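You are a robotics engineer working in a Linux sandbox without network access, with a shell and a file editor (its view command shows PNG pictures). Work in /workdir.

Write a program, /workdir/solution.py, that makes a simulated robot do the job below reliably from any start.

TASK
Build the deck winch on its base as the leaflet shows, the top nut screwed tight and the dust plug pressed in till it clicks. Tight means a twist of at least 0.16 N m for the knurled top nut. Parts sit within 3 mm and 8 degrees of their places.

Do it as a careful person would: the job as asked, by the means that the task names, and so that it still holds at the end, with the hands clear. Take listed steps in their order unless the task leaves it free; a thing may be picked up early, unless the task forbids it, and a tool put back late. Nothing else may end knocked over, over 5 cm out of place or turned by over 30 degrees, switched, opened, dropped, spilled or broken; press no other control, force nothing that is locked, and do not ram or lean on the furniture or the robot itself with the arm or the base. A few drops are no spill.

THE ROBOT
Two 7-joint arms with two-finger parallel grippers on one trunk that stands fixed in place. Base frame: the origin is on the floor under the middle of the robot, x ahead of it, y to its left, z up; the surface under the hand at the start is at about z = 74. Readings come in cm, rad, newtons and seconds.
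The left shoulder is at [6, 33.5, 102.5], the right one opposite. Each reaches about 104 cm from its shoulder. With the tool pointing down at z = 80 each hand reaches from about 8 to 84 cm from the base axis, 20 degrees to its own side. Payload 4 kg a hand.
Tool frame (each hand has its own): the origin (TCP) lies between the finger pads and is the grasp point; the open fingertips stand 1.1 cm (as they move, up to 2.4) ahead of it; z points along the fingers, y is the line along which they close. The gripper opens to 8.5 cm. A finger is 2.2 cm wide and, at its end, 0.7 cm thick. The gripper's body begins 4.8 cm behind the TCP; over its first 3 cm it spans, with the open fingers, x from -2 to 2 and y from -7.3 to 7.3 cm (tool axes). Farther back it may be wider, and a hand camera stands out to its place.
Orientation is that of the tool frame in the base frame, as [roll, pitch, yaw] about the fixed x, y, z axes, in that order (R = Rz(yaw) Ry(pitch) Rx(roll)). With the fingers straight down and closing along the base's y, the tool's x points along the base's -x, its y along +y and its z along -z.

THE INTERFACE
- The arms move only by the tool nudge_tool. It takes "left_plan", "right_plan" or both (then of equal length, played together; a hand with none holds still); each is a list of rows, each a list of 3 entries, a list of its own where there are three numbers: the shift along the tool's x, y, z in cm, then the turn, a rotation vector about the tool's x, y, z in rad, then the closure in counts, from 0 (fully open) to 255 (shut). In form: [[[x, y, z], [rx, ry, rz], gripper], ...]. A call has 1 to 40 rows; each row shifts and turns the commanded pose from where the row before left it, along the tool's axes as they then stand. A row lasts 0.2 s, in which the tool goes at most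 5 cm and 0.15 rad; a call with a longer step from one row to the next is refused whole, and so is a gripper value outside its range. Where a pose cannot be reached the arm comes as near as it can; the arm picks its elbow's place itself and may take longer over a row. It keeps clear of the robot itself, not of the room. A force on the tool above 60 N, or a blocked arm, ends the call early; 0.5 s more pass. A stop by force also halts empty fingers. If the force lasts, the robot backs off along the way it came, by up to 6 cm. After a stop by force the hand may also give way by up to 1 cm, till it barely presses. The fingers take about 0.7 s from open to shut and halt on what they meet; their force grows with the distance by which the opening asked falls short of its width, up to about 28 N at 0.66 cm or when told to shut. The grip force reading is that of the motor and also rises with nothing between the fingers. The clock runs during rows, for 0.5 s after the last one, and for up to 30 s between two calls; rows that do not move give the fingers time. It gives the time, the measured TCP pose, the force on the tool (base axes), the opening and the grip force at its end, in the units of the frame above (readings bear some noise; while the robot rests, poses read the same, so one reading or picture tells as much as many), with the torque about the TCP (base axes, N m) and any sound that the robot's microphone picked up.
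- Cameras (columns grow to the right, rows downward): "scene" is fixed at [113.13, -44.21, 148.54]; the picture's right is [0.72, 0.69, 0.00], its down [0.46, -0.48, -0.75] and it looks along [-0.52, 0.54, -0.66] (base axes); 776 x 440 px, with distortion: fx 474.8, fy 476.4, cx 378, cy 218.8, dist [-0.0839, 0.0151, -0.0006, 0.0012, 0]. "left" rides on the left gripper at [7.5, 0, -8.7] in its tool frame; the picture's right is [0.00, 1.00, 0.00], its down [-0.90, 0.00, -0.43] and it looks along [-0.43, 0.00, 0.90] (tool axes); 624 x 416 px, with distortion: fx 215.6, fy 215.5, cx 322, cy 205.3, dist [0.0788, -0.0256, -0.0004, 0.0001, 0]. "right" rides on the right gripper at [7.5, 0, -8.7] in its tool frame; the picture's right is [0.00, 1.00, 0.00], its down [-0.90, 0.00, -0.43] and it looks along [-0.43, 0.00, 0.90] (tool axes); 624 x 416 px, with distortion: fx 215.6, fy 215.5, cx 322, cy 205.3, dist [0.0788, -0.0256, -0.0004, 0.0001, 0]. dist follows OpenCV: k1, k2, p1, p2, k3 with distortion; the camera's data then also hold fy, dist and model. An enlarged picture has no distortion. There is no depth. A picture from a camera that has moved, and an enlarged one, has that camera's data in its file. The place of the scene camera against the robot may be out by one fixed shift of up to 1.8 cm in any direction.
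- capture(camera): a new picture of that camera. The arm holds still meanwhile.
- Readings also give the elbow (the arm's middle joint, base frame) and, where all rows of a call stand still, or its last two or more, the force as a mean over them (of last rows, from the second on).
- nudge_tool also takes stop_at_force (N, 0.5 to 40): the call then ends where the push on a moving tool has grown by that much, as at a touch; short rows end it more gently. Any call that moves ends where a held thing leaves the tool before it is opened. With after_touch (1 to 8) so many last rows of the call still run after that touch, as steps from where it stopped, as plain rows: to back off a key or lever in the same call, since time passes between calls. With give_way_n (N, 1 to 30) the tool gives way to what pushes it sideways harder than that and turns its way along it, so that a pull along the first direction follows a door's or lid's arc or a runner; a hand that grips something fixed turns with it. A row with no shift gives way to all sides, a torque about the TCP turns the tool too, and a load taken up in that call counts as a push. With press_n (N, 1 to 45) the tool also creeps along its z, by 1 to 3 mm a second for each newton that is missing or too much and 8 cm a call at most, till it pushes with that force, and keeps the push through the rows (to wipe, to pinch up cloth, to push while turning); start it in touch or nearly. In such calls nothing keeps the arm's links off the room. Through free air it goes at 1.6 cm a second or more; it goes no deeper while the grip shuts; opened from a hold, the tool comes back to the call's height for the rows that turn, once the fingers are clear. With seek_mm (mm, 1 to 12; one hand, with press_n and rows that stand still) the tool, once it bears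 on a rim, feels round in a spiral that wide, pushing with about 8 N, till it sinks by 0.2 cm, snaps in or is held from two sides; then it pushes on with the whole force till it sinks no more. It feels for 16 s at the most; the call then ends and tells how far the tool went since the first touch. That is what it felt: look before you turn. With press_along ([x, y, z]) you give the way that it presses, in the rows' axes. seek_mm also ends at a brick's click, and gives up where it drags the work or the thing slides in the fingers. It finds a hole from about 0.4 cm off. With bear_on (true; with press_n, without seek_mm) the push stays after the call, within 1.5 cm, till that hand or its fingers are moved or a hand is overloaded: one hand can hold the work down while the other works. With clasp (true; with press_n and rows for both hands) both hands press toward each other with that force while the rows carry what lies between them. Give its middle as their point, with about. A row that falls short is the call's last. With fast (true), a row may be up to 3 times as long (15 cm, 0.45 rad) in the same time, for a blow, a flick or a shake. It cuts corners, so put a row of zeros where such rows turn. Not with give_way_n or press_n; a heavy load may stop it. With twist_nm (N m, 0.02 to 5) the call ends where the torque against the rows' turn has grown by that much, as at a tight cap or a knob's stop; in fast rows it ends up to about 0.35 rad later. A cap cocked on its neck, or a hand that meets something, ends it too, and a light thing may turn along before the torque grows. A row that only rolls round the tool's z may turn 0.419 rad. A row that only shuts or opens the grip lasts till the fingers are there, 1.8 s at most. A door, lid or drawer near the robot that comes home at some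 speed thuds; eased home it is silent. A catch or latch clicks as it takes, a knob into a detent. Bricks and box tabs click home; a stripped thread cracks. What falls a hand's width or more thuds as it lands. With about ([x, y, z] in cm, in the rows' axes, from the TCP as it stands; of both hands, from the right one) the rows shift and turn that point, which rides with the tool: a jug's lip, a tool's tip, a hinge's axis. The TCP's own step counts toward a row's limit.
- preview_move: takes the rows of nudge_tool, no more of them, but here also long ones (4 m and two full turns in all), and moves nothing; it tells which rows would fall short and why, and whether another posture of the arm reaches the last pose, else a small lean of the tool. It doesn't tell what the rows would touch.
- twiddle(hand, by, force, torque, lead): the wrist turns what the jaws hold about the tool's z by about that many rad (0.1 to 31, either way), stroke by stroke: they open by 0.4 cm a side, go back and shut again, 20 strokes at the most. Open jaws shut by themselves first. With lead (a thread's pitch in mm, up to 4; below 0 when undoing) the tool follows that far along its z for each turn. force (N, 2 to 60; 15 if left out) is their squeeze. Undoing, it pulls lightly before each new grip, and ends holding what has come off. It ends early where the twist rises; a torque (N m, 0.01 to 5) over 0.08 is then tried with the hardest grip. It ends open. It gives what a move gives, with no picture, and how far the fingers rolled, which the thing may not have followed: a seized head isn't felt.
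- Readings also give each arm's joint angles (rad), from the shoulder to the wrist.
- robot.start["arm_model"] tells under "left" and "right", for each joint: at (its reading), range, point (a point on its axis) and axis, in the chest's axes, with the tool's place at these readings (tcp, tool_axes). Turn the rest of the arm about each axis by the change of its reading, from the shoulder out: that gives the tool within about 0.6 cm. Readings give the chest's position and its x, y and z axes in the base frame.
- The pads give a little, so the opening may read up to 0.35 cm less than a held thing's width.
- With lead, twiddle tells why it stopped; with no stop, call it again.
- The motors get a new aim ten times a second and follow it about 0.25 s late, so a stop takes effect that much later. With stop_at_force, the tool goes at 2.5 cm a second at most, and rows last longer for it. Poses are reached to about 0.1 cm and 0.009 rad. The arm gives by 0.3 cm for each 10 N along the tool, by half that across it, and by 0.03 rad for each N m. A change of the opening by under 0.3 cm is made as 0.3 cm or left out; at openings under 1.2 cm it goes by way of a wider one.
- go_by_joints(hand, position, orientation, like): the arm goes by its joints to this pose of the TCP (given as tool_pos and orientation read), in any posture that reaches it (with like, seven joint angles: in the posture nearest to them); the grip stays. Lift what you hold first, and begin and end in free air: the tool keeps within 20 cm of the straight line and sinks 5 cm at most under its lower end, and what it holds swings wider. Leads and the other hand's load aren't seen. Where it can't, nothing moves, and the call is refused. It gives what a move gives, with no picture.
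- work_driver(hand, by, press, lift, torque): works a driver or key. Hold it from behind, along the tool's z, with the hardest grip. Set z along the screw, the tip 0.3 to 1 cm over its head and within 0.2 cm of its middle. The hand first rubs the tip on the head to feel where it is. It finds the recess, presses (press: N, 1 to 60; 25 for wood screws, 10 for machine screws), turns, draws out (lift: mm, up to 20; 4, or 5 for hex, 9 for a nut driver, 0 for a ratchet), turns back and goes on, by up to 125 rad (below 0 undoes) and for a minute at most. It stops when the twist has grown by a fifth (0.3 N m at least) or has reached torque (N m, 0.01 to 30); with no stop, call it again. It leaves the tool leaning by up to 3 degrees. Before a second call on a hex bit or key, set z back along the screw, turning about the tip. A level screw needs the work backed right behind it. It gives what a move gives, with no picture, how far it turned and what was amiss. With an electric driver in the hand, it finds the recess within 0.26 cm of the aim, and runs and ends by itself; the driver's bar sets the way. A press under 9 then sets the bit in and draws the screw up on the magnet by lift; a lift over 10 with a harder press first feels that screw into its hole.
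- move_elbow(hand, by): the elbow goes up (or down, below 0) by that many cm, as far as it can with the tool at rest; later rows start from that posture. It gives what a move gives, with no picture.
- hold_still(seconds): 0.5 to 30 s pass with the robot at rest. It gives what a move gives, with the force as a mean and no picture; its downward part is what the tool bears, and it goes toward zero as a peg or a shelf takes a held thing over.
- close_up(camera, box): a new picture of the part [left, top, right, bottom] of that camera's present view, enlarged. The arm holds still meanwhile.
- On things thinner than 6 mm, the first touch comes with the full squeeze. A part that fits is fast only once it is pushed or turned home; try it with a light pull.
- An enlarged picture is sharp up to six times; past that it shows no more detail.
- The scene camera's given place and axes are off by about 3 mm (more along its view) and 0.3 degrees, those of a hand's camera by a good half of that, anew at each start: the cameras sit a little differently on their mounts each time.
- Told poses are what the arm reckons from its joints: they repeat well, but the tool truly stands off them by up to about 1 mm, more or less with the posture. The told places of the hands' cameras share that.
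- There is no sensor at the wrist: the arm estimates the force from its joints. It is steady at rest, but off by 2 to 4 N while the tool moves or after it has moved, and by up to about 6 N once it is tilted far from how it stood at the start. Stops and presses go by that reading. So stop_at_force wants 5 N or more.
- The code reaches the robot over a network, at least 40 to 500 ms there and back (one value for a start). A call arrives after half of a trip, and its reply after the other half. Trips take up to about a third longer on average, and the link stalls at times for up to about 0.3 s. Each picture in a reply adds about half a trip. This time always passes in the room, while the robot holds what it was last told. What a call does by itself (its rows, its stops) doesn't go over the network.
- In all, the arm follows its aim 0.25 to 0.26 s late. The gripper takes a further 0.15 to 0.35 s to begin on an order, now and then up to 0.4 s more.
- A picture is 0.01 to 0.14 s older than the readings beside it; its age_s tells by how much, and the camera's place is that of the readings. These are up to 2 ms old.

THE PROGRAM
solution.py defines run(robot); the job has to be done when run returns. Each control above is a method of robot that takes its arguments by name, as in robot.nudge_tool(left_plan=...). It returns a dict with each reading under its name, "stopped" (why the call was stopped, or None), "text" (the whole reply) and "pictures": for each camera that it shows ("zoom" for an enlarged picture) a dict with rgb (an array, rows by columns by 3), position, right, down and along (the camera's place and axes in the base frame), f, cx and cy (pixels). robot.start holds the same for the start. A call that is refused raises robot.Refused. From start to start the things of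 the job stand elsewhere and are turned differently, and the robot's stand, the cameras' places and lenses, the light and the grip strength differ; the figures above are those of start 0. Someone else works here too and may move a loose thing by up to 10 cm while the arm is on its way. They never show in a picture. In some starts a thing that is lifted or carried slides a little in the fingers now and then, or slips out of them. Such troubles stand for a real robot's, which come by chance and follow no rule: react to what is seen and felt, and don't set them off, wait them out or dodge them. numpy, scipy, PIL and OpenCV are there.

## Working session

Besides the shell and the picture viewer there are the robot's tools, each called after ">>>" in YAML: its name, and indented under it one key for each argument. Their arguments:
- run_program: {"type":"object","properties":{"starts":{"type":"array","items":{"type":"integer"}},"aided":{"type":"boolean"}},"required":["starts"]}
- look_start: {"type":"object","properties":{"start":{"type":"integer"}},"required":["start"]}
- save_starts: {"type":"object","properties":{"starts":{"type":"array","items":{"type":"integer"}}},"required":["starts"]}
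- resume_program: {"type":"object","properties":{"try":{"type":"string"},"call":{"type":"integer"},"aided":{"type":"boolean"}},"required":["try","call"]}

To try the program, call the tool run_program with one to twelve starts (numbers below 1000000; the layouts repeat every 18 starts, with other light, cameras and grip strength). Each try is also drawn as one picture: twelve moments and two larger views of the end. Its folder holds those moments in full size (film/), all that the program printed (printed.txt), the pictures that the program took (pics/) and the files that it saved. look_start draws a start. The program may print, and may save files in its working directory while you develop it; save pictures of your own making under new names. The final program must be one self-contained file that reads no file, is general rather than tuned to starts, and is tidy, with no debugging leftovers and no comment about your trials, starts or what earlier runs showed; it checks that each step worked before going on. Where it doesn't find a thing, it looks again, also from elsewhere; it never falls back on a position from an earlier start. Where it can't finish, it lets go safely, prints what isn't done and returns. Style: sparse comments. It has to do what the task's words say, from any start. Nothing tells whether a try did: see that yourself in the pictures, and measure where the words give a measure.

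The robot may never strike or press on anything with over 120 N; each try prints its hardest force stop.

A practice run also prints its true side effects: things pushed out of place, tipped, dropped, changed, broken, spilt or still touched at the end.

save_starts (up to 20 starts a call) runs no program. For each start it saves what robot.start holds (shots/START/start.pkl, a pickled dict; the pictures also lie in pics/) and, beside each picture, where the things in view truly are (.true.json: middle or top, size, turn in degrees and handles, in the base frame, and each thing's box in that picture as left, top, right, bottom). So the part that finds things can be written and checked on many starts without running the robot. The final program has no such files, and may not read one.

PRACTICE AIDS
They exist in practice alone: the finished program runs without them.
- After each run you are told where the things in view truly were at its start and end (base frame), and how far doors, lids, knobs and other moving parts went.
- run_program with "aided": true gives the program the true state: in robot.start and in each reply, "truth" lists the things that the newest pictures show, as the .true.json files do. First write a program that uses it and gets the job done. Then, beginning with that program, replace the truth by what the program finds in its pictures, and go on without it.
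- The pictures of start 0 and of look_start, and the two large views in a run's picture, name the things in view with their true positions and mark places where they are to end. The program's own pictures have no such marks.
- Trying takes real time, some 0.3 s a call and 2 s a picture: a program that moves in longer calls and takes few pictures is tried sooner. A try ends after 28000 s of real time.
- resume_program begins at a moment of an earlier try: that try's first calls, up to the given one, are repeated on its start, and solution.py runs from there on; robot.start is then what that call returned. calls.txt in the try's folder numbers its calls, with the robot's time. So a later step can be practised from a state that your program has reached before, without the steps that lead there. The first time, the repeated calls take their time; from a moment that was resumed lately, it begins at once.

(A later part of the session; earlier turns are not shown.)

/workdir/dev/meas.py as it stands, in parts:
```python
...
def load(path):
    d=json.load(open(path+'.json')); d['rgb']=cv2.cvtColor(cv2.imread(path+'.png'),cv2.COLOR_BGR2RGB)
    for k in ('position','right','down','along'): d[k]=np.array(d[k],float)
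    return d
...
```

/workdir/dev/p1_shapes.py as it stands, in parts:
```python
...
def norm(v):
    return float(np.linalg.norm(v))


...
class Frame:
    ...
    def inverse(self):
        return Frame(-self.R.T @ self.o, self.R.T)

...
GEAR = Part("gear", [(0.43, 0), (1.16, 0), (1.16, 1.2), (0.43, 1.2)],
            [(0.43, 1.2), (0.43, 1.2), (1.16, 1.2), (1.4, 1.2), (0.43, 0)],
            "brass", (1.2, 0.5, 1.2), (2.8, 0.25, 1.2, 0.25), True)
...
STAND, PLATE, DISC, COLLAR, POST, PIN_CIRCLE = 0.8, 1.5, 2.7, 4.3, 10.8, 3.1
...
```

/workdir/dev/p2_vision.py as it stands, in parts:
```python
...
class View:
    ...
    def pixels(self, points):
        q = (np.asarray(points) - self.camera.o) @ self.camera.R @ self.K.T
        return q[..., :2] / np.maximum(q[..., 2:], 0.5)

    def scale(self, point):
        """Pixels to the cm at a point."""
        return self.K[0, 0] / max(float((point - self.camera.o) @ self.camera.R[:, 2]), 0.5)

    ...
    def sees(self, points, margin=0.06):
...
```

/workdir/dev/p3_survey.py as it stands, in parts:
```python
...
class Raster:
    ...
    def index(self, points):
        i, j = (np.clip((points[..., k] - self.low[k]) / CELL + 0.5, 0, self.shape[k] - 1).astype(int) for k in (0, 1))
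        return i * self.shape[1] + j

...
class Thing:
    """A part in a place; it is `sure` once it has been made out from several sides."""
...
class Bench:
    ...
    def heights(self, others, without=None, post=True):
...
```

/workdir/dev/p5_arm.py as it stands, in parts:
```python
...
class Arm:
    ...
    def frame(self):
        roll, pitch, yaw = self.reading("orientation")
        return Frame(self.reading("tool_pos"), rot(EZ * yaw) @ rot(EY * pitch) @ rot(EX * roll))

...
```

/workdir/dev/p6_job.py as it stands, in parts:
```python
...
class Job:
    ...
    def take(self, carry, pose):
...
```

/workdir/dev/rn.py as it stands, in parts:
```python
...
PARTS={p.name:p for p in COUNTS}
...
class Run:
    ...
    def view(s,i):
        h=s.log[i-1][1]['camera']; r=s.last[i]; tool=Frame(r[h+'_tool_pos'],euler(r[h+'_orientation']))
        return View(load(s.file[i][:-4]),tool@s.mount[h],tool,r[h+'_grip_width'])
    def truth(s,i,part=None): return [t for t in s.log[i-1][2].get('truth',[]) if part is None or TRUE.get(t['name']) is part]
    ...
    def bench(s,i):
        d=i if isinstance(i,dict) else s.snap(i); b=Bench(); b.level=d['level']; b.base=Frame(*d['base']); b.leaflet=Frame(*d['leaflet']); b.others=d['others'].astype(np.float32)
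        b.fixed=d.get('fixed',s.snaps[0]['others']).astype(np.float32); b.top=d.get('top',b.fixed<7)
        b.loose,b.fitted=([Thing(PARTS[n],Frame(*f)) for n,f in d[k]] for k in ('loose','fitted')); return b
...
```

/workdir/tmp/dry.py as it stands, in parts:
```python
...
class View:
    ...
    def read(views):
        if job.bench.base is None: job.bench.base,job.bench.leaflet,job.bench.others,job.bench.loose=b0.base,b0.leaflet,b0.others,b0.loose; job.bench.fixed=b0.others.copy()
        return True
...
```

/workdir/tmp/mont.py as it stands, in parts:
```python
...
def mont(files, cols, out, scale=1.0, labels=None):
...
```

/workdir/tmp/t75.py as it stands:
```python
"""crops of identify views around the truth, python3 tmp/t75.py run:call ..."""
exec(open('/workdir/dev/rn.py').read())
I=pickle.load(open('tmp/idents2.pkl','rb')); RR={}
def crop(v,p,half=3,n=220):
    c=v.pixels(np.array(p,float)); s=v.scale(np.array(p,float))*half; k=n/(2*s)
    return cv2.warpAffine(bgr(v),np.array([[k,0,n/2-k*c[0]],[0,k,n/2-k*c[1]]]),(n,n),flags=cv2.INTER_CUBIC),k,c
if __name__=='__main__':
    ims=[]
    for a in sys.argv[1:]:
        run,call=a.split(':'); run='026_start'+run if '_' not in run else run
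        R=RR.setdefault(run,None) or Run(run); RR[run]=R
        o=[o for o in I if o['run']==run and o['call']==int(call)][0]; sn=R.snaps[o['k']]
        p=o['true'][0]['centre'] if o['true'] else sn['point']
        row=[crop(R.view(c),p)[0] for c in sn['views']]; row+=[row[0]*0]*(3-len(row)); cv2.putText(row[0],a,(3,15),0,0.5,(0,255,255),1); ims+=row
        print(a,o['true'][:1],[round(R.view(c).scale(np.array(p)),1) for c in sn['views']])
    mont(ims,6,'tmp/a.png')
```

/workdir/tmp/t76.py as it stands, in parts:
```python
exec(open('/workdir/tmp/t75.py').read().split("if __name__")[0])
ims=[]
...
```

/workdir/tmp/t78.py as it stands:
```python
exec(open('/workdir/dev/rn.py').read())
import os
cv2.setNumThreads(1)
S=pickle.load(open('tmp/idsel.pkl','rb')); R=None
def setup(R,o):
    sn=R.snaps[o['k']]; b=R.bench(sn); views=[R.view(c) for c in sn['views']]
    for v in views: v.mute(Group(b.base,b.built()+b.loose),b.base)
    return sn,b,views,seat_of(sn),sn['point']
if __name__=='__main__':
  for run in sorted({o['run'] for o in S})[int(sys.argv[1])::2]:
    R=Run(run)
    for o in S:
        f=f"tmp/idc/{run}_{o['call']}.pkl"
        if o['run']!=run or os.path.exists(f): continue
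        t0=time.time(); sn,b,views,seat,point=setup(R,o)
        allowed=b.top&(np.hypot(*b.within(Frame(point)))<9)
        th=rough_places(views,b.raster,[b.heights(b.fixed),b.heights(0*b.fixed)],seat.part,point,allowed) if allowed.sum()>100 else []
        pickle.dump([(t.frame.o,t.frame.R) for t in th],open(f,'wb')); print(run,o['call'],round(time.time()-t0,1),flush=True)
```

```bash
cd /workdir; export OMP_NUM_THREADS=1 OPENBLAS_NUM_THREADS=1; for i in $(seq 110); do ps aux | grep -q "[t]mp/t7[89]" || break; sleep 5; done; ls tmp/idf | wc -l; tail -n2 tmp/o0.txt tmp/o1.txt
cat > tmp/t80.py <<'E'
import pickle,numpy as np,os,collections,sys
S=[o for o in pickle.load(open('tmp/idsel.pkl','rb')) if os.path.exists(f"tmp/idf/{o['run']}_{o['call']}.pkl")]
for o in S: o['F']=pickle.load(open(f"tmp/idf/{o['run']}_{o['call']}.pkl",'rb'))
TWO=('gear pin','gear','thrust washer','roller bearing','bearing spacer','top nut')
def err(o,f):
    t=o['true'][0]; a=f['tilt']; b=t['tilt']
    if o['part'] in TWO: a,b=min(a,180-a),min(b,180-b)
    d=f['middle']-t['centre']; return np.hypot(*d[:2]),d[2],abs(a-b)
def evaluate(name,score,show=False):
    st=collections.defaultdict(list)
    for o in S:
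        c=[(score(f),f) for f in o['F'] if score(f) is not None]; s,f=max(c,key=lambda p:p[0]) if c else (0,None); k='pin' if o['part']=='gear pin' else 'rest'
        if o['true']:
            e=err(o,f) if f else (9,9,9); good=e[0]<0.45 and abs(e[1])<0.25+0.25*(o['part']=='drum') and e[2]<7
            st[k,'good' if good else 'near' if e[0]<1.2 else 'wrong'].append(s)
            if good: st[k,'xy'].append(e[0])
            if show and (not good or s<0.12): print('  ',o['run'],o['call'],o['part'],o['true'][0]['centre'],o['true'][0]['tilt'],'->',round(s,2),f and (f['middle'].round(1),f['tilt'],f['laid'],round(f['m'][1],1)))
        else:
            st[k,'none'].append(s)
            if show and s>0.12: print('   FP',o['run'],o['call'],o['part'],round(s,2),f['middle'].round(1),f['tilt'],f['laid'],{k:np.round(f[k],2) for k in ('support','contrast','sunk','sunk2','m')})
    print(name)
    for k in ('pin','rest'):
        print('  ',k,*[f"{q}: n{len(v)} >.18:{(v>.18).sum()} >.12:{(v>.12).sum()} >.09:{(v>.09).sum()} |" for q in ('good','near','wrong','none') for v in [np.array(st[k,q])]],'xy',np.percentile(st[k,'xy'],[50,90]).round(2))
def old(f): return None if f['laid'] or f['same'] or f['onfit'] else f['support']*f['contrast']*(1-0.5*f['sunk'])+0.05*f['holds']
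def new(pen=0.6,k=1,thr=-0.25,s2=0.5):
    return lambda f: None if f['same'] else f['support']*f['contrast']*(1-0.5*f['sunk'])*(1-s2*f['sunk2']*(not f['holds']))*(1 if f['m'][k]>thr or f['holds'] else pen)+0.05*f['holds']
if __name__=='__main__':
    evaluate('old',old)
    for a in [(1,1,0,0),(0.6,0,-0.15,0),(0.6,1,-0.15,0),(0.4,0,-0.15,0),(0.4,0,-0.15,1)]: evaluate(str(a),new(*a))
E
python3 tmp/t80.py
```

```text
417
==> tmp/o0.txt <==
026_start59 541 3.3
3

==> tmp/o1.txt <==
026_start58 378 1.4
026_start58 661 3.3
old
   pin good: n67 >.18:57 >.12:67 >.09:67 | near: n14 >.18:8 >.12:13 >.09:14 | wrong: n5 >.18:1 >.12:2 >.09:3 | none: n142 >.18:5 >.12:15 >.09:31 | xy [0.1  0.22]
   rest good: n69 >.18:60 >.12:65 >.09:68 | near: n14 >.18:1 >.12:2 >.09:5 | wrong: n9 >.18:0 >.12:0 >.09:0 | none: n97 >.18:2 >.12:7 >.09:11 | xy [0.05 0.11]
(1, 1, 0, 0)
   pin good: n69 >.18:59 >.12:69 >.09:69 | near: n12 >.18:7 >.12:11 >.09:12 | wrong: n5 >.18:1 >.12:2 >.09:3 | none: n142 >.18:5 >.12:15 >.09:32 | xy [0.11 0.22]
   rest good: n74 >.18:61 >.12:68 >.09:72 | near: n11 >.18:1 >.12:2 >.09:4 | wrong: n7 >.18:0 >.12:0 >.09:0 | none: n97 >.18:3 >.12:8 >.09:13 | xy [0.05 0.13]
(0.6, 0, -0.15, 0)
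   pin good: n75 >.18:62 >.12:75 >.09:75 | near: n6 >.18:4 >.12:5 >.09:6 | wrong: n5 >.18:1 >.12:2 >.09:3 | none: n142 >.18:4 >.12:15 >.09:31 | xy [0.11 0.22]
   rest good: n73 >.18:61 >.12:68 >.09:71 | near: n10 >.18:1 >.12:2 >.09:3 | wrong: n9 >.18:0 >.12:0 >.09:0 | none: n97 >.18:3 >.12:7 >.09:10 | xy [0.05 0.12]
(0.6, 1, -0.15, 0)
   pin good: n75 >.18:61 >.12:75 >.09:75 | near: n6 >.18:5 >.12:5 >.09:6 | wrong: n5 >.18:1 >.12:2 >.09:3 | none: n142 >.18:4 >.12:15 >.09:31 | xy [0.11 0.22]
   rest good: n75 >.18:62 >.12:69 >.09:73 | near: n9 >.18:0 >.12:1 >.09:2 | wrong: n8 >.18:0 >.12:0 >.09:0 | none: n97 >.18:3 >.12:7 >.09:10 | xy [0.05 0.13]
(0.4, 0, -0.15, 0)
   pin good: n75 >.18:62 >.12:75 >.09:75 | near: n6 >.18:4 >.12:5 >.09:6 | wrong: n5 >.18:1 >.12:2 >.09:3 | none: n142 >.18:4 >.12:15 >.09:31 | xy [0.11 0.22]
   rest good: n73 >.18:61 >.12:68 >.09:71 | near: n10 >.18:1 >.12:2 >.09:3 | wrong: n9 >.18:0 >.12:0 >.09:0 | none: n97 >.18:3 >.12:7 >.09:10 | xy [0.05 0.12]
(0.4, 0, -0.15, 1)
   pin good: n76 >.18:63 >.12:75 >.09:76 | near: n6 >.18:4 >.12:5 >.09:5 | wrong: n4 >.18:0 >.12:1 >.09:2 | none: n142 >.18:4 >.12:15 >.09:29 | xy [0.12 0.22]
   rest good: n71 >.18:61 >.12:68 >.09:70 | near: n12 >.18:1 >.12:2 >.09:4 | wrong: n9 >.18:0 >.12:0 >.09:0 | none: n97 >.18:3 >.12:6 >.09:9 | xy [0.05 0.12]
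```

```bash
cd /workdir; python3 - <<'E' | cut -c1-200
exec(open('tmp/t80.py').read().split("if __name__")[0])
evaluate('new',new(0.6,1,-0.15,0),True)
import numpy as np
for k in ('support','contrast'):
    v=[max((f for f in o['F'] if err(o,f)[0]<0.45 and err(o,f)[2]<7),key=lambda f:f['support']*f['contrast'],default={k:np.nan})[k] for o in S if o['true'] and o['part']=='gear pin' and o['true'][0]['tilt']>60]
    print(k,np.nanpercentile(v,[0,10,50,90]).round(2))
E
```

```text
   FP 023_start1 196 gear pin 0.13 [ 92.9 -61.3  75.3] 16 0 {'support': np.float64(0.37), 'contrast': np.float64(0.55), 'sunk': np.float64(0.7), 'sunk2': np.float64(0.0), 'm': array([0.37, 0.37, 0.37]
   FP 023_start1 232 gear pin 0.14 [ 38.1 -11.8  74.7] 41 0 {'support': np.float64(0.36), 'contrast': np.float64(0.41), 'sunk': np.float64(0.13), 'sunk2': np.float64(0.13), 'm': array([0.02, 0.02, 0.1
   023_start1 688 drive shaft [56.0, -28.1, 75.0] 85 -> 0.11 (array([ 55.7, -27.8,  75. ]), 85, 1, 0.5)
   FP 023_start12 1347 dust plug 0.49 [53.2 15.9 75. ] 9 0 {'support': np.float64(0.62), 'contrast': np.float64(0.8), 'sunk': np.float64(0.0), 'sunk2': np.float64(0.0), 'm': array([0.4 , 0.42, 0.45])}
   FP 023_start13 100 gear pin 0.24 [ 98.2 -54.6  74.4] 90 1 {'support': np.float64(0.35), 'contrast': np.float64(0.7), 'sunk': np.float64(0.03), 'sunk2': np.float64(0.0), 'm': array([0.28, 0.28, 0.39
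   FP 023_start15 121 gear pin 0.14 [ 93.6 -64.4  75.3] 20 0 {'support': np.float64(0.33), 'contrast': np.float64(0.56), 'sunk': np.float64(0.5), 'sunk2': np.float64(0.0), 'm': array([0.32, 0.32, 0.32
   023_start15 448 gear [57.0, -19.7, 78.0] 132 -> 0.03 (array([ 59.5, -20.8,  77.6]), 74, 0, 0.4)
   023_start15 482 gear [57.0, -19.7, 78.0] 132 -> 0.06 (array([ 55.4, -21.3,  78.1]), 57, 0, 0.3)
   023_start2 382 gear [64.3, 20.2, 76.1] 2 -> 0.11 (array([64.3, 20.2, 76.1]), 0, 0, 0.6)
   023_start2 1088 bearing spacer [68.1, 12.0, 80.7] 0 -> 0.04 (array([60.3,  8.6, 75.1]), 78, 0, 0.7)
   023_start2 1124 bearing spacer [68.1, 12.0, 80.7] 0 -> 0.06 (array([68.1, 12.3, 81.1]), 0, 1, 1.7)
   023_start3 487 roller bearing [62.0, -12.0, 79.2] 0 -> 0.09 (array([ 62. , -11.9,  79.1]), 0, 0, 1.8)
   023_start3 521 roller bearing [62.0, -12.0, 79.2] 0 -> 0.11 (array([ 62. , -12. ,  79.2]), 0, 0, 1.8)
   FP 023_start3 840 bearing spacer 0.15 [64.3 -8.5 78. ] 27 0 {'support': np.float64(0.44), 'contrast': np.float64(0.35), 'sunk': np.float64(0.0), 'sunk2': np.float64(0.0), 'm': array([0.89, 1.02, 1.
   FP 023_start3 865 bearing spacer 0.13 [ 98.8 -63.8  73.1] 76 0 {'support': np.float64(0.57), 'contrast': np.float64(0.42), 'sunk': np.float64(0.92), 'sunk2': np.float64(0.67), 'm': array([0.96, 0.9
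   FP 023_start3 1104 roller bearing 0.13 [80.6 -7.2 75.8] 90 1 {'support': np.float64(0.26), 'contrast': np.float64(0.5), 'sunk': np.float64(0.0), 'sunk2': np.float64(0.0), 'm': array([0.59, 0.73, 0.
   023_start4 151 gear pin [49.3, -9.4, 76.6] 0 -> 0.1 (array([56.1,  2.4, 75. ]), 90, 0, 0.4)
   FP 023_start4 184 gear pin 0.19 [ 98.6 -59.9  75.3] 29 0 {'support': np.float64(0.41), 'contrast': np.float64(0.48), 'sunk': np.float64(0.05), 'sunk2': np.float64(0.0), 'm': array([0.  , 0.01, 0.03
   023_start4 282 gear pin [49.3, -9.4, 76.6] 0 -> 0.09 (array([56.1,  2.4, 75. ]), 90, 0, 0.4)
   FP 023_start4 431 gear pin 0.16 [105.6 -38.5  82.4] 90 1 {'support': np.float64(0.23), 'contrast': np.float64(0.67), 'sunk': np.float64(0.0), 'sunk2': np.float64(0.0), 'm': array([0.28, 0.28, 0.39]
   023_start4 445 gear pin [49.3, -9.4, 76.6] 0 -> 0.12 (array([55. ,  2.4, 75. ]), 90, 0, 0.4)
   023_start4 744 bearing spacer [62.0, -12.0, 80.7] 0 -> 0.05 (array([ 62. , -11.6,  81.1]), 6, 0, 1.6)
   023_start4 778 bearing spacer [62.0, -12.0, 80.7] 0 -> 0.06 (array([ 62.3, -12.2,  81. ]), 0, 0, 1.7)
   023_start5 319 bearing spacer [68.0, 17.0, 80.7] 0 -> 0.06 (array([68. , 17.2, 81.1]), 0, 1, 1.7)
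   023_start5 353 bearing spacer [68.0, 17.0, 80.7] 0 -> 0.06 (array([68.2, 17.4, 81.1]), 7, 0, 1.5)
   FP 023_start6 142 gear pin 0.19 [72.9  1.4 74.5] 90 0 {'support': np.float64(0.34), 'contrast': np.float64(0.57), 'sunk': np.float64(0.0), 'sunk2': np.float64(0.0), 'm': array([0.28, 0.28, 0.39])}
   FP 023_start6 188 gear pin 0.16 [ 98.7 -59.9  74.8] 32 0 {'support': np.float64(0.42), 'contrast': np.float64(0.51), 'sunk': np.float64(0.49), 'sunk2': np.float64(0.14), 'm': array([0.27, 0.28, 0.2
   FP 023_start8 178 gear pin 0.15 [ 98.5 -60.1  75.2] 90 0 {'support': np.float64(0.35), 'contrast': np.float64(0.47), 'sunk': np.float64(0.1), 'sunk2': np.float64(0.0), 'm': array([0.1, 0.1, 0.1])}
   FP 023_start8 480 gear pin 0.17 [96.2 30.2 75. ] 61 0 {'support': np.float64(0.35), 'contrast': np.float64(0.53), 'sunk': np.float64(0.17), 'sunk2': np.float64(0.0), 'm': array([0.1, 0.1, 0.1])}
   023_start8 1303 dust plug [62.0, -12.1, 86.3] 0 -> 0.02 (array([ 65.2, -15.2,  80.1]), 180, 1, 0.6)
   026_start48 172 gear pin [49.3, -3.6, 74.4] 90 -> 0.21 (array([49.5, -3.6, 74.4]), 83, 0, 0.4)
   026_start50 448 gear pin [51.9, -9.5, 74.4] 90 -> 0.24 (array([46.7, -3.5, 75. ]), 74, 0, 0.3)
   026_start50 760 gear [68.0, 15.1, 77.3] 0 -> 0.07 (array([63.5, 13.2, 77.6]), 77, 0, 0.5)
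   026_start50 795 gear [68.0, 15.1, 77.3] 0 -> 0.02 (array([68. , 15.2, 77.3]), 0, 1, 1.2)
   FP 026_start50 1511 drum 0.25 [53.7 22.1 77.5] 180 1 {'support': np.float64(0.6), 'contrast': np.float64(0.42), 'sunk': np.float64(0.0), 'sunk2': np.float64(0.0), 'm': array([2.9, 2.9, 2.9])}
   FP 026_start50 1916 dust plug 0.21 [49.6 17.5 74.9] 180 0 {'support': np.float64(0.41), 'contrast': np.float64(0.52), 'sunk': np.float64(0.0), 'sunk2': np.float64(0.0), 'm': array([1.25, 1.25, 1.25
   FP 026_start50 2507 dust plug 0.12 [49.2 18.1 75. ] 11 0 {'support': np.float64(0.29), 'contrast': np.float64(0.43), 'sunk': np.float64(0.0), 'sunk2': np.float64(0.0), 'm': array([0.21, 0.38, 0.41]
   026_start51 80 gear pin [54.4, -10.6, 76.7] 0 -> 0.2 (array([ 54.3, -10.3,  76.8]), 18, 0, 0.0)
   026_start51 191 gear pin [66.7, -13.0, 74.4] 90 -> 0.21 (array([ 66.7, -13. ,  74.6]), 79, 0, -0.1)
   FP 026_start51 510 gear pin 0.24 [ 57.6 -30.3  74.4] 90 1 {'support': np.float64(0.36), 'contrast': np.float64(0.67), 'sunk': np.float64(0.0), 'sunk2': np.float64(0.0), 'm': array([0.28, 0.28, 0.39
   FP 026_start51 617 gear pin 0.15 [29.  46.5 75.3] 0 1 {'support': np.float64(0.31), 'contrast': np.float64(0.49), 'sunk': np.float64(0.0), 'sunk2': np.float64(0.0), 'm': array([0.4, 0.4, 0.4])}
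   026_start52 636 drum [48.1, 19.0, 78.0] 114 -> 0.08 (array([46.8, 18.3, 78.1]), 133, 0, 0.1)
   026_start52 708 drum [48.1, 19.0, 78.0] 114 -> 0.11 (array([48. , 18.8, 78.4]), 118, 0, -0.1)
   026_start54 1694 gear [68.0, 8.8, 77.3] 0 -> 0.05 (array([68.6,  7.5, 78.1]), 90, 1, 0.4)
   026_start54 1729 gear [68.0, 8.8, 77.3] 0 -> 0.03 (array([70.2, 16. , 77.4]), 75, 0, 0.7)
   FP 026_start55 152 gear pin 0.15 [62.7  2.7 74.4] 90 0 {'support': np.float64(0.32), 'contrast': np.float64(0.48), 'sunk': np.float64(0.0), 'sunk2': np.float64(0.0), 'm': array([0.28, 0.28, 0.39])}
   FP 026_start55 394 gear pin 0.15 [52.   8.2 75.2] 90 0 {'support': np.float64(0.39), 'contrast': np.float64(0.43), 'sunk': np.float64(0.14), 'sunk2': np.float64(0.0), 'm': array([0.4, 0.4, 0.4])}
   026_start55 1674 drive shaft [57.0, -7.0, 83.0] 0 -> 0.11 (array([57. , -7. , 88.1]), 177, 0, 0.9)
   026_start57 150 gear pin [54.3, -8.8, 74.4] 90 -> 0.05 (array([ 62.2, -14.7,  77.1]), 0, 0, 0.4)
   026_start57 218 gear pin [54.3, -8.8, 74.4] 90 -> 0.1 (array([54.6, -8.8, 74.6]), 76, 0, 0.4)
   026_start57 779 bearing spacer [62.0, -12.0, 79.3] 0 -> 0.05 (array([ 62. , -12.4,  81.2]), 0, 1, 1.7)
   026_start57 814 bearing spacer [62.0, -12.0, 79.3] 0 -> 0.05 (array([ 62.3, -12.1,  80.9]), 6, 0, 1.7)
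   026_start57 1194 drive shaft [62.0, -12.0, 83.0] 0 -> 0.14 (array([ 62. , -12. ,  87.7]), 180, 0, 1.1)
   026_start58 173 gear pin [53.1, 5.2, 74.4] 90 -> 0.22 (array([53.2,  5.2, 74.8]), 70, 0, 0.1)
   FP 026_start58 265 gear pin 0.17 [56.   2.4 75. ] 90 0 {'support': np.float64(0.34), 'contrast': np.float64(0.54), 'sunk': np.float64(0.14), 'sunk2': np.float64(0.0), 'm': array([0.4, 0.4, 0.4])}
   026_start59 87 gear pin [60.5, 20.0, 75.3] 16 -> 0.19 (array([60.6, 20.5, 75.4]), 28, 0, 0.3)
new
   pin good: n75 >.18:61 >.12:75 >.09:75 | near: n6 >.18:5 >.12:5 >.09:6 | wrong: n5 >.18:1 >.12:2 >.09:3 | none: n142 >.18:4 >.12:15 >.09:31 | xy [0.11 0.22]
   rest good: n75 >.18:62 >.12:69 >.09:73 | near: n9 >.18:0 >.12:1 >.09:2 | wrong: n8 >.18:0 >.12:0 >.09:0 | none: n97 >.18:3 >.12:7 >.09:10 | xy [0.05 0.13]
support [0.23 0.28 0.33 0.37]
contrast [0.34 0.55 0.61 0.65]
```

```bash
cd /workdir; python3 - <<'E' | cut -c1-220
exec(open('tmp/t80.py').read().split("if __name__")[0])
rows=collections.defaultdict(list)
for o in S:
    H=[f for f in o['F'] if f['holds']]
    if not H: continue
    f=max(H,key=lambda f:f['support']); present=bool(o['true']) and err(o,f)[0]<0.5 and abs(err(o,f)[1])<0.3
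    rows[o['part'],present].append((round(f['support'],2),round(f['contrast'],2))+((o['run'][7:],o['call']) if present else ()))
for k in sorted(rows): print(k,len(rows[k]),[tuple(map(lambda x:x if isinstance(x,(str,int)) else float(x),r)) for r in sorted(rows[k],reverse=True)[:9]])
E
grep -h -B6 "\[760\] TROUBLE" runs/026_start50/notes.txt | cut -c1-150;  grep -h -B6 "\[1694\] TROUBLE" runs/026_start54/notes.txt | cut -c1-150
python3 - <<'E'
import re,glob,numpy as np,collections
D=collections.defaultdict(list)
for f in glob.glob('/workdir/runs/02[56]_*/notes.txt'):
    part=None
    for l in open(f):
        m=re.match(r'\[\d+\] take (.*) (left|right) ',l)
        if m: part=m[1]
        if 'twiddle' in l: part='nut down'
        m=re.match(r'\[(\d+)\]  check \[(.*?)\] (\S+) (\S+)',l)
        if m: D[part].append((np.linalg.norm(np.array(m[2].split(),float)),float(m[3]),f[14:25],m[1]))
for k,v in D.items():
    a=np.array([x[:2] for x in v]); print(k,len(v),'off',np.percentile(a[:,0],[50,90]).round(2),'sup',np.percentile(a[:,1],[10,50]).round(2),[(round(x[0],2),)+x[1:] for x in v if x[0]>0.25 or x[1]<0.23])
E
```

```text
('bearing spacer', np.False_) 8 [(0.18, 0.06), (0.16, 0.02), (0.15, 0.05), (0.14, 0.06), (0.09, 0.01), (0.09, -0.03), (0.06, 0.0), (0.05, -0.0)]
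('bearing spacer', np.True_) 1 [(0.2, 0.06, 'rt4', 778)]
('drive shaft', False) 4 [(0.15, -0.44), (0.1, -0.52), (0.09, -0.51), (0.07, -0.17)]
('drive shaft', np.True_) 4 [(0.36, 0.21, 'rt57', 1158), (0.31, 0.24, 'rt55', 1639), (0.3, -0.22, 'rt55', 1674), (0.24, -0.03, 'rt57', 1194)]
('drum', np.True_) 1 [(0.48, 0.52, 'rt8', 1081)]
('dust plug', np.True_) 1 [(0.36, 0.32, 'rt8', 1255)]
('gear', False) 10 [(0.21, -0.22), (0.13, -0.17), (0.08, -0.19), (0.06, -0.08), (0.06, -0.23), (0.05, -0.07), (0.05, -0.11), (0.05, -0.18), (0.04, -0.16)]
('gear', np.True_) 4 [(0.23, -0.14, 'rt50', 760), (0.22, -0.24, 'rt54', 1729), (0.21, -0.14, 'rt54', 1694), (0.18, -0.17, 'rt50', 795)]
('gear pin', False) 19 [(0.16, 0.0), (0.1, 0.0), (0.1, 0.0), (0.1, 0.0), (0.08, 0.0), (0.08, 0.0), (0.08, 0.0), (0.07, 0.0), (0.07, 0.0)]
('gear pin', np.True_) 1 [(0.4, 0.32, 'rt49', 134)]
('roller bearing', np.False_) 3 [(0.22, 0.21), (0.22, 0.18), (0.07, 0.0)]
('roller bearing', np.True_) 1 [(0.36, 0.3, 'rt4', 722)]
('thrust washer', np.False_) 1 [(0.14, -0.16)]
('top nut', np.True_) 1 [(0.53, 0.43, 'rt59', 483)]
[751]  check [-0.03 -0.28 -0.1 ] 0.21 -0.09
[755]   * move_elbow None {'left hand out of reach, approached as far as the arm can': 'row 1'}
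[755] elbow left 17.38 [ 0.7   0.94  0.39  1.04  0.13  1.18 -1.56]
[760]   * move_elbow None {'left hand out of reach, approached as far as the arm can': 'row 1'}
[760] elbow left 15.28 [ 0.24  0.96 -0.29  0.96  0.34  1.25  1.58]
[760] identify gear at [68. 15. 77.] -> 0.07 [63.47 13.16 77.61] 77 true [((68.0, 15.1, 77.3), 0), ((82.2, 9.4, 74.6), 0)]
[760] TROUBLE the gear is not to be seen [68.02 14.99 77.34]
[1679]  base [ 0.14 -0.04  0.  ] 0.52
[1681]  sink [ 0.06  0.05 -0.04] False [0.0, 0.4, 4.6] 2.76
[1684]  check [ 0.01  0.1  -0.01] 0.14 0.04
[1692]   * move_elbow None {'left hand out of reach, approached as far as the arm can': 'row 1'}
[1692] elbow left 16.80 [ 0.3   0.95 -0.33  0.92  0.35  1.26  2.03]
[1694] identify gear at [68.  9. 77.] -> 0.03 [67.23  7.46 78.15] 66 true [((68.0, 15.0, 77.3), 0), ((68.0, 8.8, 77.3), 0)]
[1694] TROUBLE the gear is not to be seen [67.86  8.89 77.33]
gear pin 40 off [0.16 0.25] sup [0.66 0.74] [(np.float64(0.27), 0.66, '026_start55', '248'), (np.float64(0.26), 0.76, '026_start58', '121'), (np.float64(0.3), 0.72, '026_start49', '125')]
gear 48 off [0.08 0.13] sup [0.29 0.35] [(np.float64(0.3), 0.21, '026_start50', '751'), (np.float64(0.1), 0.14, '026_start54', '1684')]
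thrust washer 24 off [0.07 0.15] sup [0.54 0.58] []
bearing spacer 24 off [0.11 0.14] sup [0.58 0.64] [(np.float64(0.3), 0.23, '026_start57', '772')]
roller bearing 46 off [0.09 0.15] sup [0.42 0.48] [(np.float64(0.16), 0.21, '026_start57', '1045')]
drive shaft 24 off [0.1  0.23] sup [0.55 0.64] [(np.float64(0.35), 0.65, '026_start57', '1152'), (np.float64(0.27), 0.55, '026_start55', '1632')]
drum 22 off [0.1  0.16] sup [0.59 0.7 ] []
top nut 22 off [0.08 0.12] sup [0.61 0.66] []
dust plug 22 off [0.11 0.21] sup [0.56 0.68] [(np.float64(0.26), 0.73, '025_start40', '264')]
nut down 22 off [0.16 0.21] sup [0.39 0.43] [(np.float64(0.28), 0.44, '025_start39', '252'), (np.float64(0.31), 0.44, '025_start45', '312')]
```

```bash
cd /workdir; cat > tmp/t81.py <<'E'
exec(open('/workdir/tmp/t75.py').read().split("if __name__")[0])
ims=[]
for a in sys.argv[1:]:
    run,call=a.split(':'); R=Run(run if '_' in run else '026_start'+run); c=max(k for k in R.file if k<=int(call)); v=R.view(c)
    T=[t for t in R.truth(c,GEAR) if t['centre'][2]>76.5] or R.truth(c,GEAR); T.sort(key=lambda t:norm(v.pixels(np.array(t['centre']))-[312,208]))
    p=np.array(T[0]['centre']); im,k,c0=crop(v,p,2.4,330)
    cv2.putText(im,a,(3,15),0,0.5,(0,255,255),1); ims.append(im); print(a,c,T[0]['centre'],T[0]['yaw'],round(v.scale(p),1))
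mont(ims,4,'tmp/a.png')
E
grep -h -A8 "take gear left\|take gear right" runs/025_start36/notes.txt runs/025_start37/notes.txt | grep check; python3 tmp/t81.py 50:751 50:754 50:757 50:759 54:1684 54:1687 54:1689 54:1694
```

```text
[84]  check [0.03 0.02 0.01] 0.32 -0.08
[148]  check [-0.02 -0.05 -0.01] 0.37 -0.08
[90]  check [-0.02 -0.01 -0.05] 0.37 -0.08
[109]  check [ 0.02  0.04 -0.05] 0.28 -0.12
50:751 751 [68.0, 15.1, 77.3] 159.0 61.5
50:754 754 [68.0, 15.1, 77.3] 159.0 26.0
50:757 757 [68.0, 15.1, 77.3] 159.0 26.1
50:759 759 [68.0, 15.1, 77.3] 159.0 26.1
54:1684 1684 [68.0, 8.8, 77.3] 67.0 61.5
54:1687 1687 [68.0, 8.8, 77.3] 67.0 26.0
54:1689 1687 [68.0, 8.8, 77.3] 67.0 26.0
54:1694 1694 [68.0, 8.8, 77.3] 67.0 26.1
```

View /workdir/tmp/a.png

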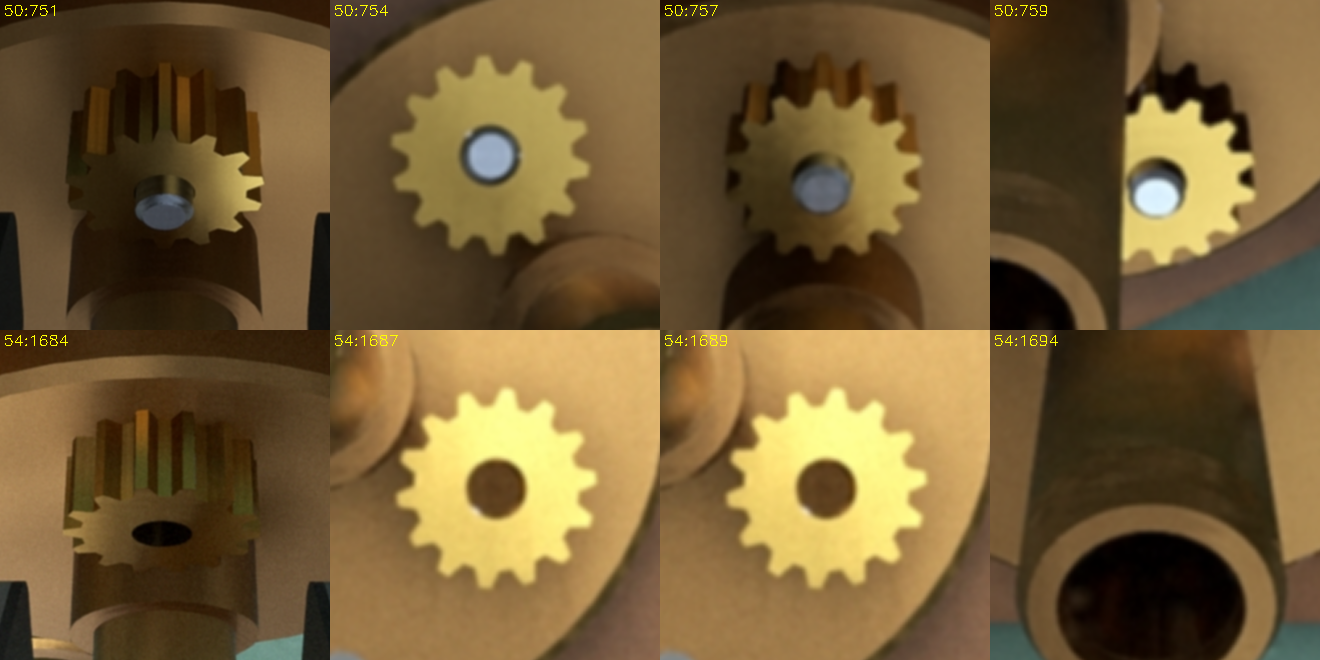

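```bash
cd /workdir; cat > tmp/t82.py <<'E'
exec(open('/workdir/tmp/t78.py').read().split("if __name__")[0])
def toothed(views,thing):
    angles=np.arange(112)*math.pi/56; found=[0]
    for view in views:
        top=1.2*(thing.frame.inverse()(view.camera.o)[2]>0)
        points=thing.frame(np.c_[1.28*np.cos(angles),1.28*np.sin(angles),top+0*angles])
        light=np.log(view.read(view.rgb,view.pixels(points)).sum(1)+30)*view.sees(points)
        swing=np.tanh(8*(light-np.roll(light,4)))
        found.append(abs(np.mean(swing*np.exp(14j*angles)))*math.pi/2)
    return found[1:]
for run in sorted({o['run'] for o in S if o['part']=='gear'}):
    R=Run(run)
    for o in S:
        if o['run']!=run or o['part']!='gear': continue
        f=f"tmp/idf/{run}_{o['call']}.pkl"; F=pickle.load(open(f,'rb')); sn,b,views,seat,point=setup(R,o); good=[]; bad=[]
        for x in F:
            x['teeth']=toothed(views,Thing(GEAR,Frame(x['o'],x['R'])))
            (good if o['true'] and norm(x['middle']-o['true'][0]['centre'])<0.4 else bad).append((round(np.mean(x['teeth']),2),round(max(x['teeth']),2),round(x['support'],2),round(x['contrast'],2)))
        pickle.dump(F,open(f,'wb')); fl=lambda t:tuple(map(float,t))
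        print(run,o['call'],o['true'] and (o['true'][0]['centre'],o['true'][0]['tilt']),'good',good and fl(max(good)),'bad',bad and fl(max(bad)))
E
python3 tmp/t82.py
```

```text
023_start1 426 [] good [] bad (0.1, 0.18, 0.24, 0.04)
023_start1 432 ([66.7, -16.4, 75.4], 90) good (0.23, 0.38, 0.39, 0.89) bad (0.15, 0.27, 0.17, 0.19)
023_start1 451 [] good [] bad (0.07, 0.13, 0.4, 0.0)
023_start1 457 ([66.7, -16.4, 75.4], 90) good (0.23, 0.31, 0.48, 0.79) bad (0.15, 0.2, 0.16, 0.37)
023_start12 168 [] good [] bad (0.11, 0.13, 0.06, -0.11)
023_start12 192 [] good [] bad (0.12, 0.14, 0.06, -0.24)
023_start12 204 [] good [] bad (0.16, 0.27, 0.12, 0.0)
023_start12 218 [] good [] bad (0.1, 0.13, 0.28, -0.22)
023_start12 241 [] good [] bad (0.28, 0.36, 0.27, 0.0)
023_start15 448 ([57.0, -19.7, 78.0], 132) good [] bad (0.14, 0.22, 0.13, -0.13)
023_start15 462 [] good [] bad (0.1, 0.2, 0.1, 0.0)
023_start15 482 ([57.0, -19.7, 78.0], 132) good [] bad (0.2, 0.25, 0.13, -0.17)
023_start2 165 [] good [] bad (0.1, 0.12, 0.17, -0.15)
023_start2 171 ([61.3, -4.8, 74.6], 0) good (0.99, 1.02, 0.38, 0.89) bad (0.25, 0.31, 0.13, 0.76)
023_start2 189 [] good [] bad (0.08, 0.15, 0.34, -0.25)
023_start2 215 [] good [] bad (0.12, 0.2, 0.19, 0.0)
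023_start2 229 [] good [] bad (0.12, 0.16, 0.24, 0.0)
023_start2 241 [] good [] bad (0.09, 0.16, 0.1, 0.0)
023_start2 266 [] good [] bad (0.14, 0.22, 0.11, -0.04)
023_start2 382 ([64.3, 20.2, 76.1], 2) good (0.62, 0.9, 0.23, 0.47) bad (0.32, 0.66, 0.18, 0.37)
023_start2 446 [] good [] bad (0.2, 0.25, 0.14, 0.12)
023_start2 520 ([64.3, 20.2, 76.1], 2) good (0.8, 0.9, 0.26, 0.49) bad (0.26, 0.35, 0.15, 0.34)
023_start2 604 [] good [] bad (0.17, 0.29, 0.1, 0.0)
023_start3 123 ([68.8, 7.8, 74.6], 0) good (0.73, 1.02, 0.29, 0.88) bad (0.4, 0.94, 0.26, 0.75)
023_start3 137 [] good [] bad (0.1, 0.14, 0.21, 0.0)
023_start3 173 [] good [] bad (0.09, 0.13, 0.13, -0.13)
023_start3 185 [] good [] bad (0.08, 0.11, 0.31, 0.0)
023_start3 213 [] good [] bad (0.12, 0.21, 0.12, -0.08)
025_start44 208 ([84.7, 19.3, 74.6], 0) good (0.75, 0.95, 0.44, 0.83) bad (0.58, 0.71, 0.34, 0.66)
025_start46 118 ([86.7, -29.7, 74.6], 0) good (1.0, 1.01, 0.36, 0.84) bad (0.17, 0.28, 0.19, 0.4)
026_start48 188 ([64.5, 1.5, 74.6], 0) good (0.83, 1.02, 0.44, 0.88) bad (0.23, 0.49, 0.15, 0.6)
026_start48 252 ([63.0, -11.0, 76.1], 0) good (0.43, 0.62, 0.42, 0.56) bad (0.22, 0.51, 0.21, 0.47)
026_start50 760 ([68.0, 15.1, 77.3], 0) good (0.71, 0.98, 0.23, -0.14) bad (0.18, 0.22, 0.14, -0.17)
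026_start50 795 ([68.0, 15.1, 77.3], 0) good (0.5, 0.92, 0.18, -0.17) bad (0.12, 0.23, 0.11, 0.1)
026_start50 990 [] good [] bad (0.14, 0.22, 0.11, 0.05)
026_start52 156 ([78.0, 9.9, 75.2], 33) good (0.47, 0.71, 0.32, 0.69) bad (0.27, 0.58, 0.21, 0.55)
026_start54 1694 ([68.0, 8.8, 77.3], 0) good (0.5, 1.01, 0.21, -0.14) bad (0.21, 0.32, 0.14, 0.05)
026_start54 1729 ([68.0, 8.8, 77.3], 0) good (0.71, 1.02, 0.21, -0.23) bad (0.18, 0.3, 0.15, -0.09)
026_start55 1292 [] good [] bad (0.11, 0.15, 0.14, -0.07)
026_start55 1300 ([66.3, -15.3, 74.6], 0) good (0.96, 1.02, 0.33, 0.9) bad (0.37, 0.78, 0.24, 0.74)
```

```bash
cd /workdir; cat > tmp/t83.py <<'E'
exec(open('/workdir/tmp/t78.py').read().split("if __name__")[0])
for run in sorted({o['run'] for o in S}):
    R=Run(run)
    for o in S:
        if o['run']!=run: continue
        f=f"tmp/idf/{run}_{o['call']}.pkl"; F=pickle.load(open(f,'rb')); b=R.bench(R.snaps[o['k']]); g=b.heights(0*b.fixed); part=PARTS[o['part']]
        for x in F:
            i=b.raster.index(Frame(x['o'],x['R'])(part.cloud)); x['jig']=np.mean(b.fixed.take(i)>0.3); x['post']=np.mean(g.take(i)>b.level+COLLAR+0.2)
            x['far']=min(norm(x['middle'][:2]-[6,33.5*s]) for s in (-1,1))
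        pickle.dump(F,open(f,'wb'))
E
python3 tmp/t83.py; python3 - <<'E' | cut -c1-200
exec(open('tmp/t80.py').read().split("if __name__")[0])
def new2(tilted=0.7,jig=0.4,post=0.4,sunk=0.3,hold=0.14,unst=1):
    def sc(f):
        if f['same'] or f['far']>88: return None
        c=max(f['contrast'],max(f.get('teeth',[0]))-0.2)
        if f['holds']: return max(f['support']*c+0.05,f['support']-hold)
        return f['support']*c*(1 if f['laid'] else tilted)*(1-jig*f['jig'])*(1-post*f['post'])*(1-sunk*f['sunk'])*(unst if f['m'][1]<-0.15 else 1)
    return sc
for a in [(0.7,0.4,0.4,0.3),(0.7,0.4,0.4,0),(0.7,0,0.4,0.5),(0.8,0.4,0.4,0),(0.6,0.4,0.4,0)]: evaluate(str(a),new2(*a))
evaluate('x',new2(0.7,0.4,0.4,0),True)
E
```

```text
(0.7, 0.4, 0.4, 0.3)
   pin good: n82 >.18:55 >.12:78 >.09:81 | near: n1 >.18:0 >.12:1 >.09:1 | wrong: n3 >.18:0 >.12:0 >.09:0 | none: n142 >.18:1 >.12:5 >.09:9 | xy [0.15 0.24]
   rest good: n76 >.18:63 >.12:73 >.09:75 | near: n14 >.18:1 >.12:2 >.09:3 | wrong: n2 >.18:0 >.12:0 >.09:0 | none: n97 >.18:3 >.12:4 >.09:8 | xy [0.06 0.15]
(0.7, 0.4, 0.4, 0)
   pin good: n81 >.18:55 >.12:78 >.09:81 | near: n1 >.18:0 >.12:1 >.09:1 | wrong: n4 >.18:0 >.12:0 >.09:0 | none: n142 >.18:1 >.12:5 >.09:9 | xy [0.15 0.24]
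   rest good: n76 >.18:63 >.12:73 >.09:75 | near: n14 >.18:1 >.12:2 >.09:3 | wrong: n2 >.18:0 >.12:0 >.09:0 | none: n97 >.18:3 >.12:4 >.09:8 | xy [0.06 0.15]
(0.7, 0, 0.4, 0.5)
   pin good: n81 >.18:55 >.12:78 >.09:81 | near: n1 >.18:0 >.12:1 >.09:1 | wrong: n4 >.18:0 >.12:0 >.09:0 | none: n142 >.18:1 >.12:7 >.09:13 | xy [0.15 0.24]
   rest good: n76 >.18:63 >.12:73 >.09:75 | near: n14 >.18:1 >.12:2 >.09:3 | wrong: n2 >.18:0 >.12:0 >.09:0 | none: n97 >.18:3 >.12:4 >.09:8 | xy [0.06 0.15]
(0.8, 0.4, 0.4, 0)
   pin good: n77 >.18:58 >.12:74 >.09:77 | near: n4 >.18:0 >.12:4 >.09:4 | wrong: n5 >.18:1 >.12:1 >.09:1 | none: n142 >.18:1 >.12:5 >.09:9 | xy [0.14 0.24]
   rest good: n76 >.18:64 >.12:73 >.09:75 | near: n14 >.18:2 >.12:2 >.09:3 | wrong: n2 >.18:0 >.12:0 >.09:0 | none: n97 >.18:3 >.12:5 >.09:9 | xy [0.06 0.14]
(0.6, 0.4, 0.4, 0)
   pin good: n82 >.18:55 >.12:78 >.09:80 | near: n1 >.18:0 >.12:1 >.09:1 | wrong: n3 >.18:0 >.12:0 >.09:0 | none: n142 >.18:1 >.12:5 >.09:9 | xy [0.15 0.24]
   rest good: n76 >.18:60 >.12:69 >.09:75 | near: n14 >.18:1 >.12:2 >.09:3 | wrong: n2 >.18:0 >.12:0 >.09:0 | none: n97 >.18:3 >.12:4 >.09:8 | xy [0.06 0.15]
   FP 023_start1 232 gear pin 0.13 [ 38.3 -11.7  74.4] 90 1 {'support': np.float64(0.27), 'contrast': np.float64(0.48), 'sunk': np.float64(0.0), 'sunk2': np.float64(0.0), 'm': array([0.28, 0.28, 0.39]
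   023_start1 688 drive shaft [56.0, -28.1, 75.0] 85 -> 0.11 (array([ 55.7, -27.8,  75. ]), 85, 1, 0.5)
   FP 023_start12 1347 dust plug 0.44 [53.3 15.9 74.9] 0 1 {'support': np.float64(0.57), 'contrast': np.float64(0.81), 'sunk': np.float64(0.0), 'sunk2': np.float64(0.0), 'm': array([0.55, 0.55, 0.55])
   023_start15 448 gear [57.0, -19.7, 78.0] 132 -> 0.07 (array([ 57.1, -19.7,  77.3]), 0, 0, 1.4)
   023_start15 482 gear [57.0, -19.7, 78.0] 132 -> 0.06 (array([ 56.9, -19.7,  77.3]), 11, 0, 1.2)
   023_start2 1088 bearing spacer [68.1, 12.0, 80.7] 0 -> 0.03 (array([60.3,  8.6, 75.1]), 78, 0, 0.7)
   023_start2 1124 bearing spacer [68.1, 12.0, 80.7] 0 -> 0.06 (array([68.1, 12.3, 81.1]), 0, 1, 1.7)
   023_start3 487 roller bearing [62.0, -12.0, 79.2] 0 -> 0.09 (array([ 61.8, -11.9,  79.6]), 0, 1, 1.8)
   023_start3 521 roller bearing [62.0, -12.0, 79.2] 0 -> 0.1 (array([ 61.9, -11.9,  79.6]), 0, 1, 1.8)
   FP 023_start3 1104 roller bearing 0.13 [80.6 -7.2 75.8] 90 1 {'support': np.float64(0.26), 'contrast': np.float64(0.5), 'sunk': np.float64(0.0), 'sunk2': np.float64(0.0), 'm': array([0.59, 0.73, 0.
   023_start4 151 gear pin [49.3, -9.4, 76.6] 0 -> 0.05 (array([56.1,  2.4, 75. ]), 90, 0, 0.4)
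   023_start4 282 gear pin [49.3, -9.4, 76.6] 0 -> 0.05 (array([54.9,  2.4, 74.4]), 90, 1, 0.4)
   023_start4 445 gear pin [49.3, -9.4, 76.6] 0 -> 0.06 (array([55. ,  2.4, 75. ]), 90, 0, 0.4)
   023_start4 744 bearing spacer [62.0, -12.0, 80.7] 0 -> 0.05 (array([ 62. , -11.6,  81.1]), 6, 0, 1.6)
   023_start4 778 bearing spacer [62.0, -12.0, 80.7] 0 -> 0.06 (array([ 62.3, -12.2,  81. ]), 0, 0, 1.7)
   023_start5 319 bearing spacer [68.0, 17.0, 80.7] 0 -> 0.06 (array([68. , 17.2, 81.1]), 0, 1, 1.7)
   023_start5 353 bearing spacer [68.0, 17.0, 80.7] 0 -> 0.06 (array([68.2, 17.4, 81.1]), 7, 0, 1.5)
   FP 023_start6 142 gear pin 0.17 [72.8  1.3 74.5] 90 1 {'support': np.float64(0.31), 'contrast': np.float64(0.54), 'sunk': np.float64(0.0), 'sunk2': np.float64(0.0), 'm': array([0.28, 0.28, 0.39])}
   023_start8 1303 dust plug [62.0, -12.1, 86.3] 0 -> 0.01 (array([ 65.2, -15.2,  80.1]), 180, 1, 0.6)
   026_start48 639 dust plug [53.3, 15.9, 75.0] 8 -> 0.39 (array([53.4, 15.9, 75. ]), 0, 1, 0.5)
   FP 026_start50 1511 drum 0.25 [53.7 22.1 77.5] 180 1 {'support': np.float64(0.6), 'contrast': np.float64(0.42), 'sunk': np.float64(0.0), 'sunk2': np.float64(0.0), 'm': array([2.9, 2.9, 2.9])}
   FP 026_start50 1916 dust plug 0.2 [49.6 17.5 74.9] 180 1 {'support': np.float64(0.38), 'contrast': np.float64(0.52), 'sunk': np.float64(0.0), 'sunk2': np.float64(0.0), 'm': array([1.25, 1.25, 1.25]
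   FP 026_start51 510 gear pin 0.24 [ 57.6 -30.3  74.4] 90 1 {'support': np.float64(0.36), 'contrast': np.float64(0.67), 'sunk': np.float64(0.0), 'sunk2': np.float64(0.0), 'm': array([0.28, 0.28, 0.39
   FP 026_start51 617 gear pin 0.15 [29.  46.5 75.3] 0 1 {'support': np.float64(0.31), 'contrast': np.float64(0.49), 'sunk': np.float64(0.0), 'sunk2': np.float64(0.0), 'm': array([0.4, 0.4, 0.4])}
   026_start52 156 gear [78.0, 9.9, 75.2] 33 -> 0.18 (array([78.1,  9.9, 75.5]), 34, 0, -0.5)
   026_start52 636 drum [48.1, 19.0, 78.0] 114 -> 0.06 (array([48.2, 18.7, 78.3]), 104, 0, -2.2)
   026_start52 708 drum [48.1, 19.0, 78.0] 114 -> 0.07 (array([48. , 18.8, 78.4]), 118, 0, -0.1)
   FP 026_start55 152 gear pin 0.14 [62.8  2.8 74.4] 90 1 {'support': np.float64(0.32), 'contrast': np.float64(0.44), 'sunk': np.float64(0.0), 'sunk2': np.float64(0.0), 'm': array([0.28, 0.28, 0.39])}
   026_start57 144 gear pin [54.3, -8.8, 74.4] 90 -> 0.12 (array([54.6, -8.8, 74.5]), 90, 1, 0.4)
   026_start57 150 gear pin [54.3, -8.8, 74.4] 90 -> 0.05 (array([ 62.2, -14.7,  77.1]), 0, 0, 0.4)
   026_start57 218 gear pin [54.3, -8.8, 74.4] 90 -> 0.09 (array([54.4, -8.7, 74.5]), 90, 1, 0.4)
   026_start57 779 bearing spacer [62.0, -12.0, 79.3] 0 -> 0.05 (array([ 62. , -12.4,  81.2]), 0, 1, 1.7)
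   026_start57 814 bearing spacer [62.0, -12.0, 79.3] 0 -> 0.05 (array([ 62.3, -12.1,  80.9]), 6, 0, 1.7)
   026_start57 1194 drive shaft [62.0, -12.0, 83.0] 0 -> 0.1 (array([ 62.2, -12.1,  83.1]), 0, 0, 1.1)
   026_start59 79 gear pin [60.5, 20.0, 75.3] 16 -> 0.1 (array([60.5, 20. , 75.5]), 17, 0, 0.1)
   026_start59 87 gear pin [60.5, 20.0, 75.3] 16 -> 0.17 (array([60.9, 20.1, 75.3]), 0, 1, 0.4)
x
   pin good: n81 >.18:55 >.12:78 >.09:81 | near: n1 >.18:0 >.12:1 >.09:1 | wrong: n4 >.18:0 >.12:0 >.09:0 | none: n142 >.18:1 >.12:5 >.09:9 | xy [0.15 0.24]
   rest good: n76 >.18:63 >.12:73 >.09:75 | near: n14 >.18:1 >.12:2 >.09:3 | wrong: n2 >.18:0 >.12:0 >.09:0 | none: n97 >.18:3 >.12:4 >.09:8 | xy [0.06 0.15]
```

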